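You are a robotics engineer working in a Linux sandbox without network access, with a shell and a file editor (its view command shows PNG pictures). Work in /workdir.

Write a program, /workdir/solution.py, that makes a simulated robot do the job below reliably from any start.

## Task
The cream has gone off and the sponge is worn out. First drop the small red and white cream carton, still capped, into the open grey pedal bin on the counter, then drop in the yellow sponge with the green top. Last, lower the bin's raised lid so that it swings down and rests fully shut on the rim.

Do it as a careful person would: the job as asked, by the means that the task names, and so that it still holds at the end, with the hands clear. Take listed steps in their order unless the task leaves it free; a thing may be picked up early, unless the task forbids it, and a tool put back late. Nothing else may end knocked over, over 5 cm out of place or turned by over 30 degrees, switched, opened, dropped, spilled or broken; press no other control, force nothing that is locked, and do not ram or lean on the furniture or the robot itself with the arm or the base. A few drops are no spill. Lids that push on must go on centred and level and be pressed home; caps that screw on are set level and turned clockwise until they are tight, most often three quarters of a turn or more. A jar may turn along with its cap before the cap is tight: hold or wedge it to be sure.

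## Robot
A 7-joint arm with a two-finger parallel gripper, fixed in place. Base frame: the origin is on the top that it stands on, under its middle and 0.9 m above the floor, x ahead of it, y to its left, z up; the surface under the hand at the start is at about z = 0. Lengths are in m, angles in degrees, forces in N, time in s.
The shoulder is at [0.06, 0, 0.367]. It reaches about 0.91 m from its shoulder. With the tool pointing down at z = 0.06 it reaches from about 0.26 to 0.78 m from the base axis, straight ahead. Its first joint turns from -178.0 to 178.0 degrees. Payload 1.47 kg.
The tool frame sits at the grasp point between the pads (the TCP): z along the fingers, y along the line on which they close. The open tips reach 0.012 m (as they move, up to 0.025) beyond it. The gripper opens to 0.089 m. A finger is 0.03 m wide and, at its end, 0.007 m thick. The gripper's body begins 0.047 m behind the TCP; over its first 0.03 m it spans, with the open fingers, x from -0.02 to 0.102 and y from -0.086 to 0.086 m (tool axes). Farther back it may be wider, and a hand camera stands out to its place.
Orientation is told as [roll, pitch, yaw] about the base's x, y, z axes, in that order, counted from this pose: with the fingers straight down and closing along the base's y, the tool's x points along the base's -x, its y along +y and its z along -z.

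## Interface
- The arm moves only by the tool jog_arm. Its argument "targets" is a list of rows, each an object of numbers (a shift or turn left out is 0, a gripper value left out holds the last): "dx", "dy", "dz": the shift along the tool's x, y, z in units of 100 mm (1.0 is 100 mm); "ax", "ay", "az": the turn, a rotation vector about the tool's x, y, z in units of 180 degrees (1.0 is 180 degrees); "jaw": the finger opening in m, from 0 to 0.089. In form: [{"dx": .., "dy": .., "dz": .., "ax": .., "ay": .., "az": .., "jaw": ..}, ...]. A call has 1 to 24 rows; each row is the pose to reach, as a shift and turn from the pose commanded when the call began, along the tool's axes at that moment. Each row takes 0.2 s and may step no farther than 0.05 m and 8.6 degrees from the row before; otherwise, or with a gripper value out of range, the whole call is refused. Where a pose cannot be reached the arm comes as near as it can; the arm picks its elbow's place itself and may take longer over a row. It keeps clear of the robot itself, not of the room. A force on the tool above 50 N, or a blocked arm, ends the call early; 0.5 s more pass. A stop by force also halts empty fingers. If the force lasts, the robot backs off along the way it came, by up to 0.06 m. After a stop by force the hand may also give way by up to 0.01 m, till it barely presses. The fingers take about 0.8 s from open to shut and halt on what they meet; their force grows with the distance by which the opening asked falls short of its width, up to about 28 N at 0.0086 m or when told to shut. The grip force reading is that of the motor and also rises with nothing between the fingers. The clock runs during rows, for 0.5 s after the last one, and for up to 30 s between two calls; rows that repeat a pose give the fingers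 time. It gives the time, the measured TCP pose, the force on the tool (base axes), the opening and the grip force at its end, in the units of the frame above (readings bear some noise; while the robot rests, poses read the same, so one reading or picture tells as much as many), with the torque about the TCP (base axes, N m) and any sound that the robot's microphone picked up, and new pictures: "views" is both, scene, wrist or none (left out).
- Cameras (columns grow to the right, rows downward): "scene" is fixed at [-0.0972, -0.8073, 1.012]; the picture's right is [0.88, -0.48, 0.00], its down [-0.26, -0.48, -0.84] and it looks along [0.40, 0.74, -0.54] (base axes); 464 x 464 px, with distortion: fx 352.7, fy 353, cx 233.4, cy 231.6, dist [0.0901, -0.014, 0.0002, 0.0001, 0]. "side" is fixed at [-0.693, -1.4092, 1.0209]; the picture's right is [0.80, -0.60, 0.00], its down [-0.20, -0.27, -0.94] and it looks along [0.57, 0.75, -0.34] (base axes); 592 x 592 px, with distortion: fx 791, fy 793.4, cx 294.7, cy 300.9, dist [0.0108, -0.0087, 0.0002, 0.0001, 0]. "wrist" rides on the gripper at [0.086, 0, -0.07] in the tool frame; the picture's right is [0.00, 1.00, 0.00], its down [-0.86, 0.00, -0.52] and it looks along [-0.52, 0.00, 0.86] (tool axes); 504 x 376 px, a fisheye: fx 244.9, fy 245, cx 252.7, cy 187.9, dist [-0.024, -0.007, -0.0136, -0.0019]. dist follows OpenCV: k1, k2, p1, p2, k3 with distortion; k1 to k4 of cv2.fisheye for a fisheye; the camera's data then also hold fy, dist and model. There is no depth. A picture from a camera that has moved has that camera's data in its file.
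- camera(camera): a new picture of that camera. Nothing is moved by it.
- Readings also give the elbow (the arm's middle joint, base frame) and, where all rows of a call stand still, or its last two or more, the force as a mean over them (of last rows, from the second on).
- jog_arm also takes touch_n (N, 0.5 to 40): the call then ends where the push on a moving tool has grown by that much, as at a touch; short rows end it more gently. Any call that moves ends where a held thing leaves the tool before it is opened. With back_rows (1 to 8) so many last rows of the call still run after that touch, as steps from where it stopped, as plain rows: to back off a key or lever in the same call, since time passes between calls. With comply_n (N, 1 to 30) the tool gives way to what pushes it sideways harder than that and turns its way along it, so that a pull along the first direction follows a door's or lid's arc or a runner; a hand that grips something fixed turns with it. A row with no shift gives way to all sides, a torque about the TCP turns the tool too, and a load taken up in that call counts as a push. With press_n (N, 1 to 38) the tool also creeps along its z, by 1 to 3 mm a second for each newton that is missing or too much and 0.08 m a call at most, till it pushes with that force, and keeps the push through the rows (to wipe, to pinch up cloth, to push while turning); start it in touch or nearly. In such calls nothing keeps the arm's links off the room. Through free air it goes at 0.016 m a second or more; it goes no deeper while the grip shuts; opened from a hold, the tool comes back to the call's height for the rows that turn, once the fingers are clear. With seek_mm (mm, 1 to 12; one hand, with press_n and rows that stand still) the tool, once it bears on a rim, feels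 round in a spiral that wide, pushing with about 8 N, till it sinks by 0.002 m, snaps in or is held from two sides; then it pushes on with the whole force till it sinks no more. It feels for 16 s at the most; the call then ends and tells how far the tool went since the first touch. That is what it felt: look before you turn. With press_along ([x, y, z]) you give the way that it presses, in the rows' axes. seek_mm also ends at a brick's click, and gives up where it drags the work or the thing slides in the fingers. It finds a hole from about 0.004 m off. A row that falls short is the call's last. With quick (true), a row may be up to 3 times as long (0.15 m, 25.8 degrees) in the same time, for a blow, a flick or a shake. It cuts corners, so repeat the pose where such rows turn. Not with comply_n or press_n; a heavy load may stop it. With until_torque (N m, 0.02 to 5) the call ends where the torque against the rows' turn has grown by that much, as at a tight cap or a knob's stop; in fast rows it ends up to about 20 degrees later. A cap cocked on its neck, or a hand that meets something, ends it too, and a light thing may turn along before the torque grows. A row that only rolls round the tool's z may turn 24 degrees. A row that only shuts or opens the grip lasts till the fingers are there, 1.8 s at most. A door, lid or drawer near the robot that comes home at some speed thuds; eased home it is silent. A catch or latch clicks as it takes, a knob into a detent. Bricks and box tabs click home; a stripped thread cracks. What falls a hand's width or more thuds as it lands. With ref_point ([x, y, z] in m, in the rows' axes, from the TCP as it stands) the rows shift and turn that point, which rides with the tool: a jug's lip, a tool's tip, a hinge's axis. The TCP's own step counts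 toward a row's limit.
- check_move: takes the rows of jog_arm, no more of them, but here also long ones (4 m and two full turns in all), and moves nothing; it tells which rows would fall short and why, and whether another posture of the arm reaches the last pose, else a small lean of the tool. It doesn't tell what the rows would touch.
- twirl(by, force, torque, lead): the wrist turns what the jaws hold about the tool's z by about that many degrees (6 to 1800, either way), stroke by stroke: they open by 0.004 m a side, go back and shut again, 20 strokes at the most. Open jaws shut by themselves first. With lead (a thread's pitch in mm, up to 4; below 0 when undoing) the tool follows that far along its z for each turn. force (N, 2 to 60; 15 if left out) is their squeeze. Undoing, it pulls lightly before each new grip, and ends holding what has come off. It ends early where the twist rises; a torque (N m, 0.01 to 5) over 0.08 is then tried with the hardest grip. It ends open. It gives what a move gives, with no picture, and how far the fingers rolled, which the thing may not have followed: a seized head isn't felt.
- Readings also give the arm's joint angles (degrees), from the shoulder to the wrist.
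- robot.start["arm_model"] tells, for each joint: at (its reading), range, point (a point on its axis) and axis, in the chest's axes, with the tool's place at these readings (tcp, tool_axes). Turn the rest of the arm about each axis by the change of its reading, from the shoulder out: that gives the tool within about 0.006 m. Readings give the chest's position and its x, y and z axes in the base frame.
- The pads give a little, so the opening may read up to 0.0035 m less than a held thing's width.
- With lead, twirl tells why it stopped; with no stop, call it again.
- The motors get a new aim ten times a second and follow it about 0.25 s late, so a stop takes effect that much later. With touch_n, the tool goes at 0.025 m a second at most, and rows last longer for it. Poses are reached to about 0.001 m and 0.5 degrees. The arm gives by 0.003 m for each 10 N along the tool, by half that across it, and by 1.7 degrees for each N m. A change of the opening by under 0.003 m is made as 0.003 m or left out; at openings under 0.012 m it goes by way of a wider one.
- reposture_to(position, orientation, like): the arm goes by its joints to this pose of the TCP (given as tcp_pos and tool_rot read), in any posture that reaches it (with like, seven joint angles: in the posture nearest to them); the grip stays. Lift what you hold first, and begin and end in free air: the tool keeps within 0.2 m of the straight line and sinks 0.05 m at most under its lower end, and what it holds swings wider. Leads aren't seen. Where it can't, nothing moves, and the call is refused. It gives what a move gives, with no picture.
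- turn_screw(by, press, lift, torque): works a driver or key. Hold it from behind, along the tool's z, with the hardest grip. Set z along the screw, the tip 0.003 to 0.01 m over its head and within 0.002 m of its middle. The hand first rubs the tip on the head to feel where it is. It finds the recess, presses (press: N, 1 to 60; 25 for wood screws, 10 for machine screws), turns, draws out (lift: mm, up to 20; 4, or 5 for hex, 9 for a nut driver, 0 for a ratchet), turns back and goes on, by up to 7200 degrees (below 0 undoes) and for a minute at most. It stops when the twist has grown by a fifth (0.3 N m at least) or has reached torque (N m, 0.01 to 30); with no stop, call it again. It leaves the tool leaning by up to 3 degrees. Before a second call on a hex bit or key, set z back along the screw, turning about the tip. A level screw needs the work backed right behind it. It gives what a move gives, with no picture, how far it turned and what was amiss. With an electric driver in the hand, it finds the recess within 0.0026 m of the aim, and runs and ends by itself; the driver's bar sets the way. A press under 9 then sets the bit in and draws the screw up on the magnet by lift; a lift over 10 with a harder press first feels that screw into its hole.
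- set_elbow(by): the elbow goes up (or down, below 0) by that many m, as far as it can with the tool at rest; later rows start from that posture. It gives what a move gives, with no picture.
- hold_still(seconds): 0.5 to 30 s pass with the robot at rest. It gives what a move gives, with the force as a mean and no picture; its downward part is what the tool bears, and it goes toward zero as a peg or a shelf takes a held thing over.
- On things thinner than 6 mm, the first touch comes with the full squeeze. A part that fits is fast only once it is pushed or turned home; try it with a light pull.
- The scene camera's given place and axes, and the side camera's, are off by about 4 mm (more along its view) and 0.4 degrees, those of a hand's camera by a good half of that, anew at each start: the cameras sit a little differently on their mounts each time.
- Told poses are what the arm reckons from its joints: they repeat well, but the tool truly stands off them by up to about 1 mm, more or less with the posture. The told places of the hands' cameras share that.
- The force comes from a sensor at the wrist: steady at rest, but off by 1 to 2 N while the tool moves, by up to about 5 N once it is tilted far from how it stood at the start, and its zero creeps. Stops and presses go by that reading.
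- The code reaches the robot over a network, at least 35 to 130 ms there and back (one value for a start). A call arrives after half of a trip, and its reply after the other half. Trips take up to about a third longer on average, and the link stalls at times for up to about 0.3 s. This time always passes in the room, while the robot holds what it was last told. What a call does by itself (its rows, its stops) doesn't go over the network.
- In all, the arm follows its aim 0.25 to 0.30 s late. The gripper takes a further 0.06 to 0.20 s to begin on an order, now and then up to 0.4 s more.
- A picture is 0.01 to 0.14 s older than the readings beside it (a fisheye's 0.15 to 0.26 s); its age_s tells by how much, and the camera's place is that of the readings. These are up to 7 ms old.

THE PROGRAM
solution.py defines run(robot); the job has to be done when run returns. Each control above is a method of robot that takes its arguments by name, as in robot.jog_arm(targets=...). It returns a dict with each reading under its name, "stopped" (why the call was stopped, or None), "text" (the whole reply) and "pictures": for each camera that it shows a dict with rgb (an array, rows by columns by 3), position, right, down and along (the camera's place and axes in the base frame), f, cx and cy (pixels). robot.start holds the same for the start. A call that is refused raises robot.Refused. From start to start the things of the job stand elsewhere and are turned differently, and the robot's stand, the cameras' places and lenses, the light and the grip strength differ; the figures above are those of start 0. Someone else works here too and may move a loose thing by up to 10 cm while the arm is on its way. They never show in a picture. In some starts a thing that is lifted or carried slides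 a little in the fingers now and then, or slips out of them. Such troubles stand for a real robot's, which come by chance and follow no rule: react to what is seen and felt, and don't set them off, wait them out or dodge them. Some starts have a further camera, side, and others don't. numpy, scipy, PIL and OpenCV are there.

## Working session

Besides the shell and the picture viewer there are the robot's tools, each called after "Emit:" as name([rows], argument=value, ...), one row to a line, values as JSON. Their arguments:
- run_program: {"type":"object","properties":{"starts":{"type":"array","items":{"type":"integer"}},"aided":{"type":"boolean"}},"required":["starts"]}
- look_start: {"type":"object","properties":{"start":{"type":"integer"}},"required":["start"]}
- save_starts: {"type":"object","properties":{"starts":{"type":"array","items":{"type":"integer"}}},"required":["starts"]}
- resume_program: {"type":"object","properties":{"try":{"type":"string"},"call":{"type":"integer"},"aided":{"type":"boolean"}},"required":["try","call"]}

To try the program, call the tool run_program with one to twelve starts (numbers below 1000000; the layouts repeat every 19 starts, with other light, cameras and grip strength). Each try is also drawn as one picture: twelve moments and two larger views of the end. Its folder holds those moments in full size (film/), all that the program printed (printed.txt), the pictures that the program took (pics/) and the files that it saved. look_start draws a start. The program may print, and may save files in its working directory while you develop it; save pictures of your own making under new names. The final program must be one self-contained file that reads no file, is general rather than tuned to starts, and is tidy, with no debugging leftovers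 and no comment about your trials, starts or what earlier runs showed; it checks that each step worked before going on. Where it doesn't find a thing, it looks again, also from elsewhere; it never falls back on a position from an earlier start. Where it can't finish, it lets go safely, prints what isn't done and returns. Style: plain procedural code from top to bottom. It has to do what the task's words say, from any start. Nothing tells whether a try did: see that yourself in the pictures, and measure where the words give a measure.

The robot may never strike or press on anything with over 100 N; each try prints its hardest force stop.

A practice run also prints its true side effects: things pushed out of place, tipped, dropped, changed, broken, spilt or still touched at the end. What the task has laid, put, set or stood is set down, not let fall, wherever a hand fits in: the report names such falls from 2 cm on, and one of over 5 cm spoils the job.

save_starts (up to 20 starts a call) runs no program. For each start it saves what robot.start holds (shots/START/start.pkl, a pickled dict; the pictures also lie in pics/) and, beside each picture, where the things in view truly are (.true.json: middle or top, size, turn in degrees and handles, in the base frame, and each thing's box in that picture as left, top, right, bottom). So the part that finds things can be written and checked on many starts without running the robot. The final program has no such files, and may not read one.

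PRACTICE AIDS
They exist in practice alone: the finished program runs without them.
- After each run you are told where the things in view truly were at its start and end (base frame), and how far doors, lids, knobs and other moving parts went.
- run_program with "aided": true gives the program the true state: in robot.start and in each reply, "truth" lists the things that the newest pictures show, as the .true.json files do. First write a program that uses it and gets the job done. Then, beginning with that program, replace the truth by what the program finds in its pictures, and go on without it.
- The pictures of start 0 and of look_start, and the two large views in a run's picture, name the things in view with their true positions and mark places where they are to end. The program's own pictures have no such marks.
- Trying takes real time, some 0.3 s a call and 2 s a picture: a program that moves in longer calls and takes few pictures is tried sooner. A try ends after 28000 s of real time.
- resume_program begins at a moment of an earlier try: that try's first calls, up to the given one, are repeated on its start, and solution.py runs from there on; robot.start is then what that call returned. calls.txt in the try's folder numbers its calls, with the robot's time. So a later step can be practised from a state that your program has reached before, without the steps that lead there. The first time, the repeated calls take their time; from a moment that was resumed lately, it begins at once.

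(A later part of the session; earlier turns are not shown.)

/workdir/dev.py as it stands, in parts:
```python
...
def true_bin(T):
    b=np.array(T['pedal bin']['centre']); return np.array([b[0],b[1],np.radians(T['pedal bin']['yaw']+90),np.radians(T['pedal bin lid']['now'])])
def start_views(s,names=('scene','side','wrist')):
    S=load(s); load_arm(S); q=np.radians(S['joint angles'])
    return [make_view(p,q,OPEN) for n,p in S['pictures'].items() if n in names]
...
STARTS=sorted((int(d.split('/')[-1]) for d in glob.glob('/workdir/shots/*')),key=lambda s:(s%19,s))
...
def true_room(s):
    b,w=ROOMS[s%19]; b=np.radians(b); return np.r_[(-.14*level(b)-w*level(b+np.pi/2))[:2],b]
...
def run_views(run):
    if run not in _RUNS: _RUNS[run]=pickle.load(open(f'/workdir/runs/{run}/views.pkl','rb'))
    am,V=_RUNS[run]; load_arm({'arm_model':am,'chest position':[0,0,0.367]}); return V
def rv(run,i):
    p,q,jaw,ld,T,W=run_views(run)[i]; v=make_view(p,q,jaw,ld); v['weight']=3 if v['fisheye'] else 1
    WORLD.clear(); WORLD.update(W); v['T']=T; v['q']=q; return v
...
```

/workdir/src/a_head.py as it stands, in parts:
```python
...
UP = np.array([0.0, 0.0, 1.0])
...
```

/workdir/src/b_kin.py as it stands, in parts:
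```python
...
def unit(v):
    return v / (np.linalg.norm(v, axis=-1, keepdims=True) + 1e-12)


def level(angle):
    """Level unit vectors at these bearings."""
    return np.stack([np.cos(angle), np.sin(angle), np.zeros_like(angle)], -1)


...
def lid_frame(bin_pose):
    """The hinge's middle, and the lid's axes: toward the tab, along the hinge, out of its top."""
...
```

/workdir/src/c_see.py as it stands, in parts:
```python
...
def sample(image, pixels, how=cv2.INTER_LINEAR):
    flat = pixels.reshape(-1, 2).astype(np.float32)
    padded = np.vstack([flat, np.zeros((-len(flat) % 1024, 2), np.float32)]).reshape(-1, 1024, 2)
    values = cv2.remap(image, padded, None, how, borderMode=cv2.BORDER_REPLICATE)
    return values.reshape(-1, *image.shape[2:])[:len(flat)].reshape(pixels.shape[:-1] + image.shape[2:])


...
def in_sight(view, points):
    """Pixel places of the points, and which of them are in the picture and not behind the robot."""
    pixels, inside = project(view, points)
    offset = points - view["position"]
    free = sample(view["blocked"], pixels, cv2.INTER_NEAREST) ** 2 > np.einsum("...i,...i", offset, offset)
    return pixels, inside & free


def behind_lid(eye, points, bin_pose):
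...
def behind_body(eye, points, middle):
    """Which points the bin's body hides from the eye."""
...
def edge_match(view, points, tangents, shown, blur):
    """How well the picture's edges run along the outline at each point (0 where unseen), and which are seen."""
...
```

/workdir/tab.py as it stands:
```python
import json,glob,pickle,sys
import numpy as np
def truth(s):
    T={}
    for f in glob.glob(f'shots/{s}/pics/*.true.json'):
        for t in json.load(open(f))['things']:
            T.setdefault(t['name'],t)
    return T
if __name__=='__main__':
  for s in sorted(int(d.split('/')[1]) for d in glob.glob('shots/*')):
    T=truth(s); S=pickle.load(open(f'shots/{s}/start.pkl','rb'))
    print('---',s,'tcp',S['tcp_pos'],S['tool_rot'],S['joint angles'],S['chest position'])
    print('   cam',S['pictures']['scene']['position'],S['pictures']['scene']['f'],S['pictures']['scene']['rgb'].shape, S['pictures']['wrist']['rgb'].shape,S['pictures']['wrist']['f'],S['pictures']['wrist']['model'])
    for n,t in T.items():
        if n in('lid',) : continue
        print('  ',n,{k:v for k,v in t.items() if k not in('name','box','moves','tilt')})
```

View /workdir/pics/c.png

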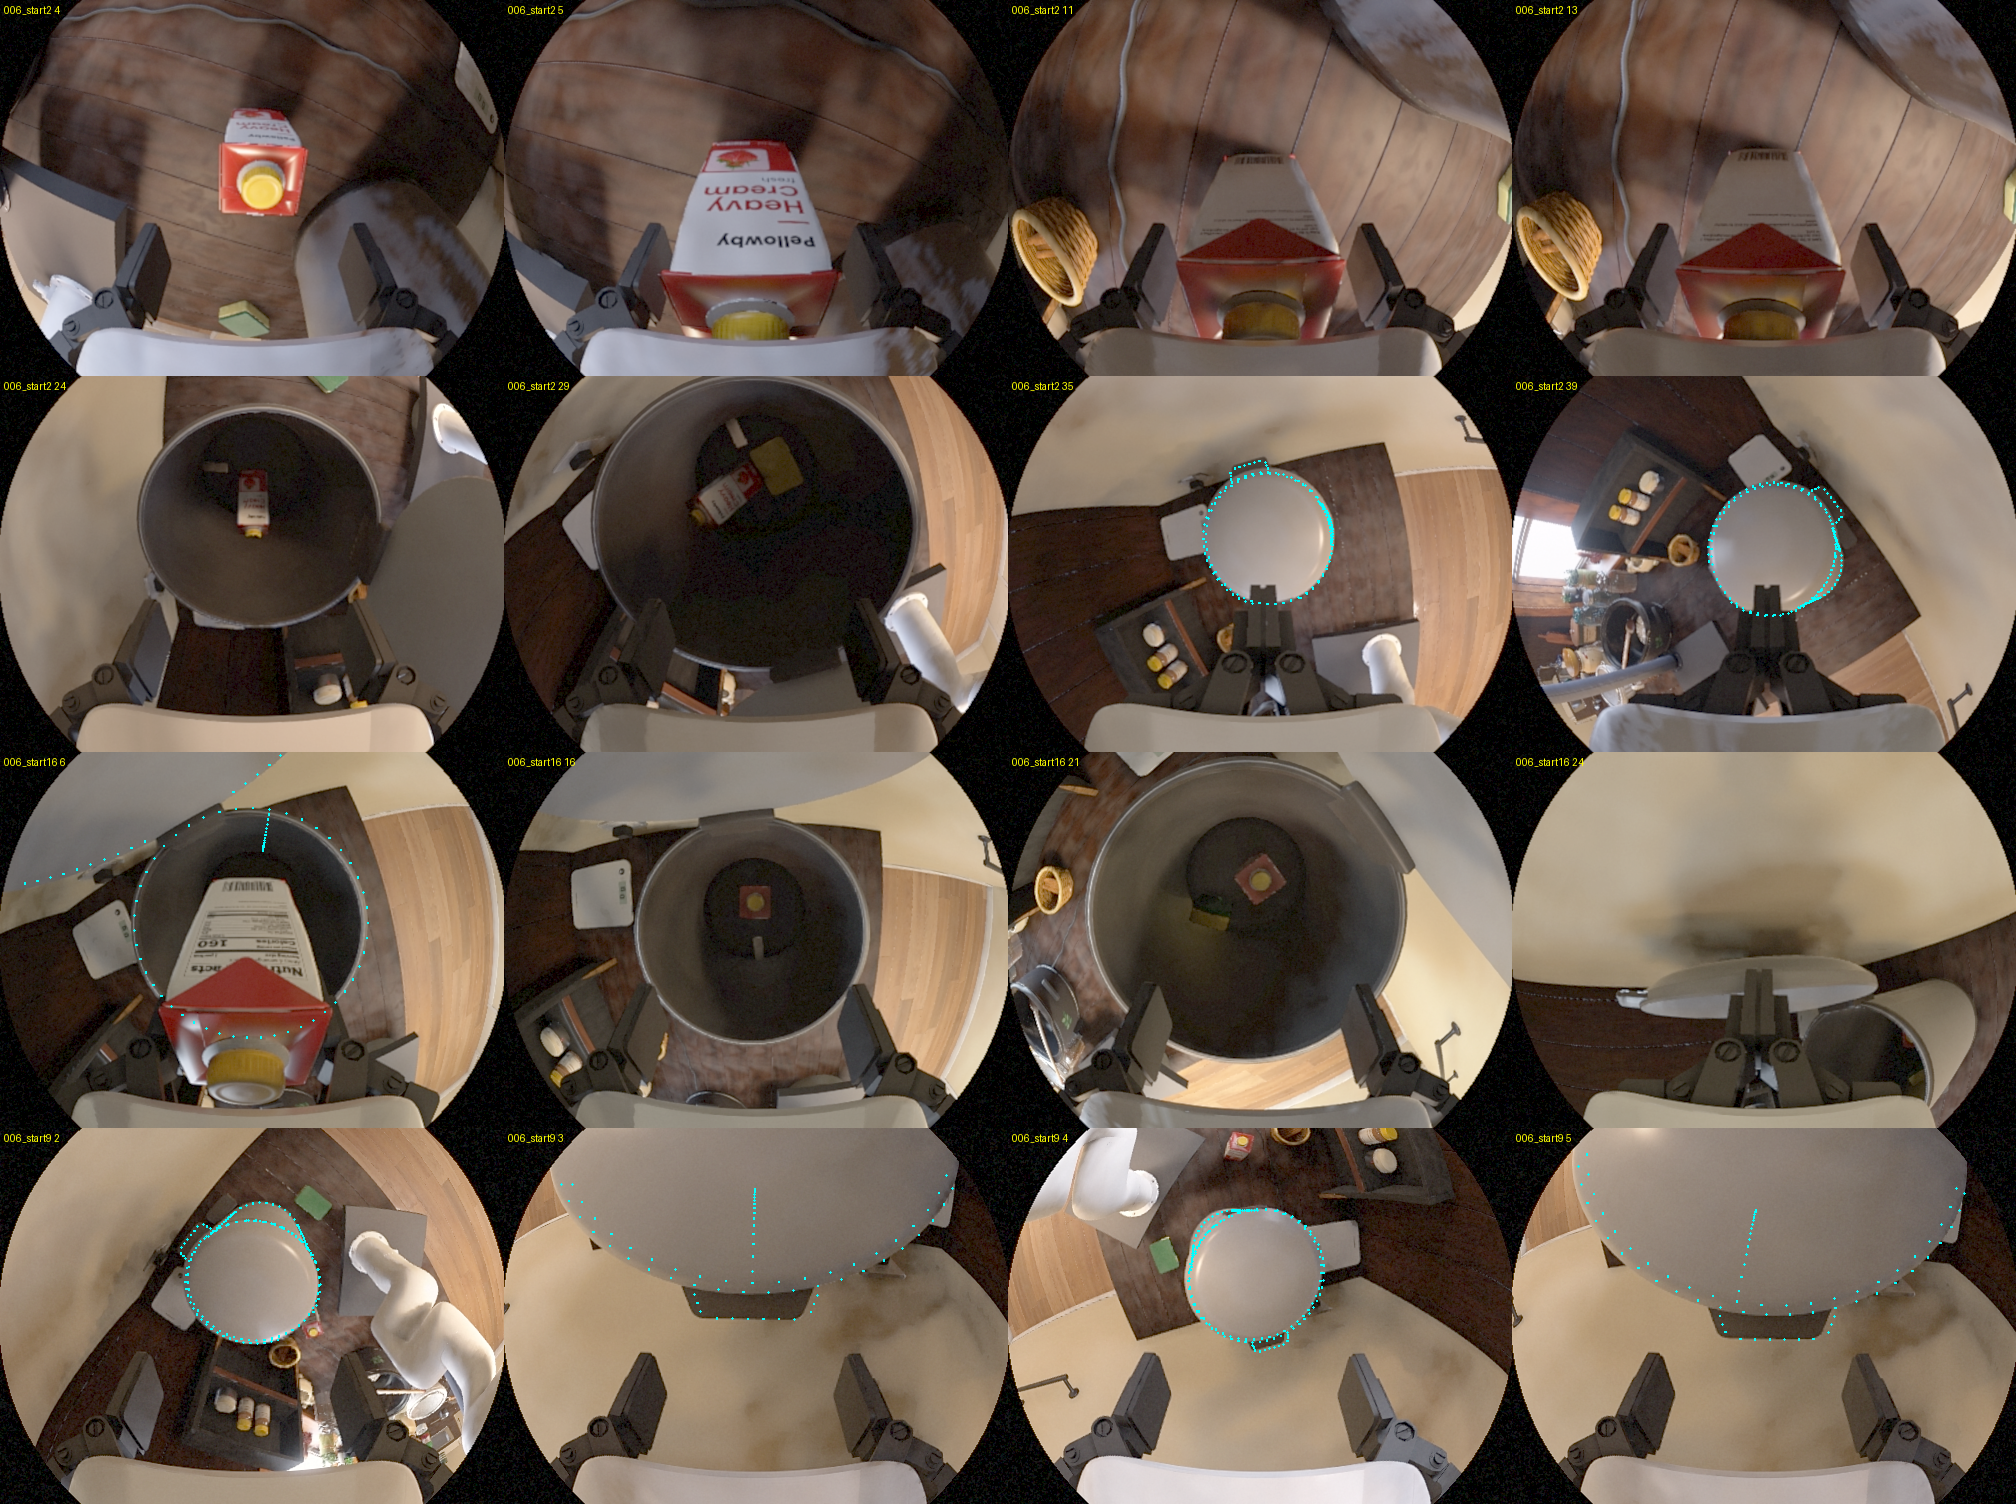

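```bash
cd /workdir; cat > t3.py <<'E'
from dev import *
views=[]
for run in ('005_start13','006_start2','006_start16','006_start9'):
    V=run_views(run)
    for i in range(len(V)):
        T=V[i][4]
        if 'pedal bin lid' not in T or (run=='006_start16' and i>24) or (run=='006_start9' and i>10): continue
        v=rv(run,i); v['tb']=true_bin(T); v['id']=f'{run[4:]}/{i}'; v['room']=true_room(int(run.split('start')[1])); views.append(v)
for s in STARTS:
    for v in start_views(s): v['tb']=true_bin(truth(s)); v['id']=f's{s}'; v['room']=true_room(s); views.append(v)
def circ(v,r,z,front=False):
    tb=v['tb']; a=np.linspace(0,2*np.pi,60,endpoint=False); R,Z=np.meshgrid(r,z)
    P=np.r_[tb[:2],0]+R[...,None,None]*level(a)+Z[...,None,None]*UP; P=P.reshape(-1,60,3)
    shown=np.ones(P.shape[:2],bool)
    if tb[3]>.1: shown&=~behind_lid(v['position'],P,tb)
    m,seen=edge_match(v,P,np.broadcast_to(level(a+np.pi/2),P.shape),shown,0.8)
    return m.mean(1).reshape(R.shape)
r=np.arange(.116,.133,.002); z=np.arange(.328,.372,.003)
for shut in (0,1):
    vs=[v for v in views if v['fisheye'] and (v['tb'][3]<.1)==shut and (v['tb'][3]<.1 or v['tb'][3]>1.6) and v['position'][2]>.45]
    M=np.mean([circ(v,r,z) for v in vs],0); print('shut',shut,len(vs)); print('   ',r)
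    for zz,m in zip(z,M): print('%.3f'%zz,(m*100).round().astype(int))
vs=[v for v in views if v['fisheye'] and v['tb'][3]>1.6 and v['position'][2]>.45]
M=[];h=np.arange(-.006,.016,.002)
for v in vs:
    hinge,ax=lid_frame(v['tb']); a=np.linspace(-2.75,2.75,60); R,Z=np.meshgrid(r,h)
    P=(hinge+([.125,0,0]+R[...,None,None]*level(a)+Z[...,None,None]*UP)@ax.T).reshape(-1,60,3)
    m,_=edge_match(v,P,np.broadcast_to(level(a+np.pi/2)@ax.T,P.shape),~behind_body(v['position'],P,v['tb']),0.8); M.append(m.mean(1).reshape(R.shape))
print('lid')
for zz,m in zip(h,np.mean(M,0)): print('%.3f'%zz,(m*100).round().astype(int))
out={}
for v in views:
    tb=v['tb']; g=np.mgrid[-.09:.091:.015,-.09:.091:.015].reshape(2,-1).T; g=g[np.hypot(*g.T)<.095]
    P=np.c_[g+tb[:2],np.full(len(g),.35)]; px,ok=in_sight(v,P)
    if tb[3]>.1: ok&=~behind_lid(v['position'],P,tb)
    if ok.mean()<.3 or v['position'][2]<.45 or .1<tb[3]<1.6: continue
    gr=v['rgb'][...,1].astype(np.float32); m=np.median(sample(gr,px[ok])); valid=v['rgb'].max(2)>0
    el=np.degrees(np.arcsin(unit(v['position']-P.mean(0))[2]))
    out.setdefault((bool(tb[3]<.1),v['fisheye']),[]).append((round(float(m/np.percentile(gr,85)),2),int(m),int(el),v['id']))
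for k in out:
    o=sorted(out[k]); print(k,len(o),o[:8] if k[0] else o[-14:])
E
OMP_NUM_THREADS=1 timeout 300 python3 t3.py
```

```text
shut 0 61
    [0.116 0.118 0.12  0.122 0.124 0.126 0.128 0.13  0.132]
0.328 [13 15 16 16 16 17 17 16 14]
0.331 [16 20 22 22 22 22 20 17 14]
0.334 [17 22 26 29 29 26 22 17 12]
0.337 [20 24 29 32 33 30 24 17 10]
0.340 [25 28 30 32 33 30 24 15 10]
0.343 [30 31 31 32 31 25 20 14 10]
0.346 [32 33 32 30 25 20 15 12  9]
0.349 [30 33 32 27 21 17 12  9  7]
0.352 [25 28 27 24 19 15 11  8  7]
0.355 [20 22 21 19 17 14 11  9  7]
0.358 [16 17 17 15 13 12 10  9  8]
0.361 [13 14 13 11  9  9  9  8  8]
0.364 [11 11  9  8  7  7  7  7  6]
0.367 [10  8  6  6  5  4  4  5  5]
0.370 [7 5 4 4 3 3 2 3 4]
shut 1 18
    [0.116 0.118 0.12  0.122 0.124 0.126 0.128 0.13  0.132]
0.328 [ 3  4  7 11 14 17 19 24 27]
0.331 [ 3  5  8 11 15 19 22 26 29]
0.334 [ 4  5  8 12 16 22 25 28 30]
0.337 [ 5  6  9 13 19 25 27 30 31]
0.340 [ 5  6 10 16 23 27 29 31 33]
0.343 [ 6  7 12 19 26 29 30 33 37]
0.346 [ 7  9 16 23 29 29 32 36 35]
0.349 [ 9 14 20 27 29 32 33 34 31]
0.352 [13 18 25 29 33 31 30 31 27]
0.355 [18 23 28 32 30 28 28 27 22]
0.358 [22 28 31 28 26 25 23 22 19]
0.361 [28 30 28 24 21 19 20 20 16]
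0.364 [29 28 24 19 17 17 18 18 15]
0.367 [28 24 18 15 14 15 17 17 15]
0.370 [23 18 14 12 13 14 16 17 13]
lid
-0.006 [5 6 7 8 9 8 6 5 4]
-0.004 [ 6  7  8 10 11 10  8  6  5]
-0.002 [ 4  6  8 10 11 11 10  7  6]
0.000 [ 3  4  7  9 11 12 10  8  6]
0.002 [ 2  4  6  7 10 11 11  9  7]
0.004 [ 2  3  5  6  8  9 10 10  8]
0.006 [2 3 4 6 8 8 8 8 7]
0.008 [2 3 4 6 8 9 8 7 5]
0.010 [2 2 4 6 8 9 8 6 4]
0.012 [2 3 4 5 7 7 7 5 4]
0.014 [2 3 4 5 6 6 5 4 4]
(False, False) 76 [(0.1, 18, 24, 's17'), (0.1, 24, 39, 's29'), (0.11, 17, 11, 's26'), (0.11, 17, 34, 's16'), (0.11, 17, 34, 'start16/0'), (0.11, 23, 35, 's18'), (0.12, 30, 53, 's37'), (0.13, 21, 49, 's35'), (0.13, 26, 53, 's36'), (0.14, 25, 44, 's27'), (0.14, 27, 60, 's22'), (0.15, 28, 24, 's37'), (0.16, 33, 17, 's29'), (0.19, 23, 22, 's33')]
(False, True) 33 [(0.05, 5, 54, 'start16/3'), (0.06, 3, 63, 'start13/11'), (0.06, 4, 76, 'start16/14'), (0.06, 5, 33, 's6'), (0.06, 7, 25, 's30'), (0.07, 6, 42, 's2'), (0.07, 6, 42, 'start2/1'), (0.07, 6, 50, 'start2/31'), (0.07, 8, 42, 's21'), (0.08, 7, 76, 'start16/16'), (0.1, 10, 32, 'start16/8'), (0.1, 11, 65, 'start16/21'), (0.11, 13, 32, 'start16/9'), (0.14, 11, 65, 'start16/19')]
(True, False) 16 [(0.55, 62, 82, 'start2/37'), (0.56, 62, 82, 'start2/38'), (0.61, 64, 72, 'start13/22'), (0.61, 64, 72, 'start13/23'), (0.61, 64, 72, 'start13/24'), (0.61, 64, 72, 'start13/25'), (0.62, 65, 72, 'start13/21'), (0.63, 66, 72, 's28')]
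(True, True) 17 [(0.42, 42, 72, 'start9/9'), (0.49, 50, 73, 'start9/7'), (0.6, 59, 73, 'start9/5'), (0.6, 63, 75, 'start9/10'), (0.62, 58, 69, 'start9/3'), (0.63, 82, 67, 'start9/8'), (0.67, 86, 68, 'start9/4'), (0.68, 81, 60, 'start9/6')]
```

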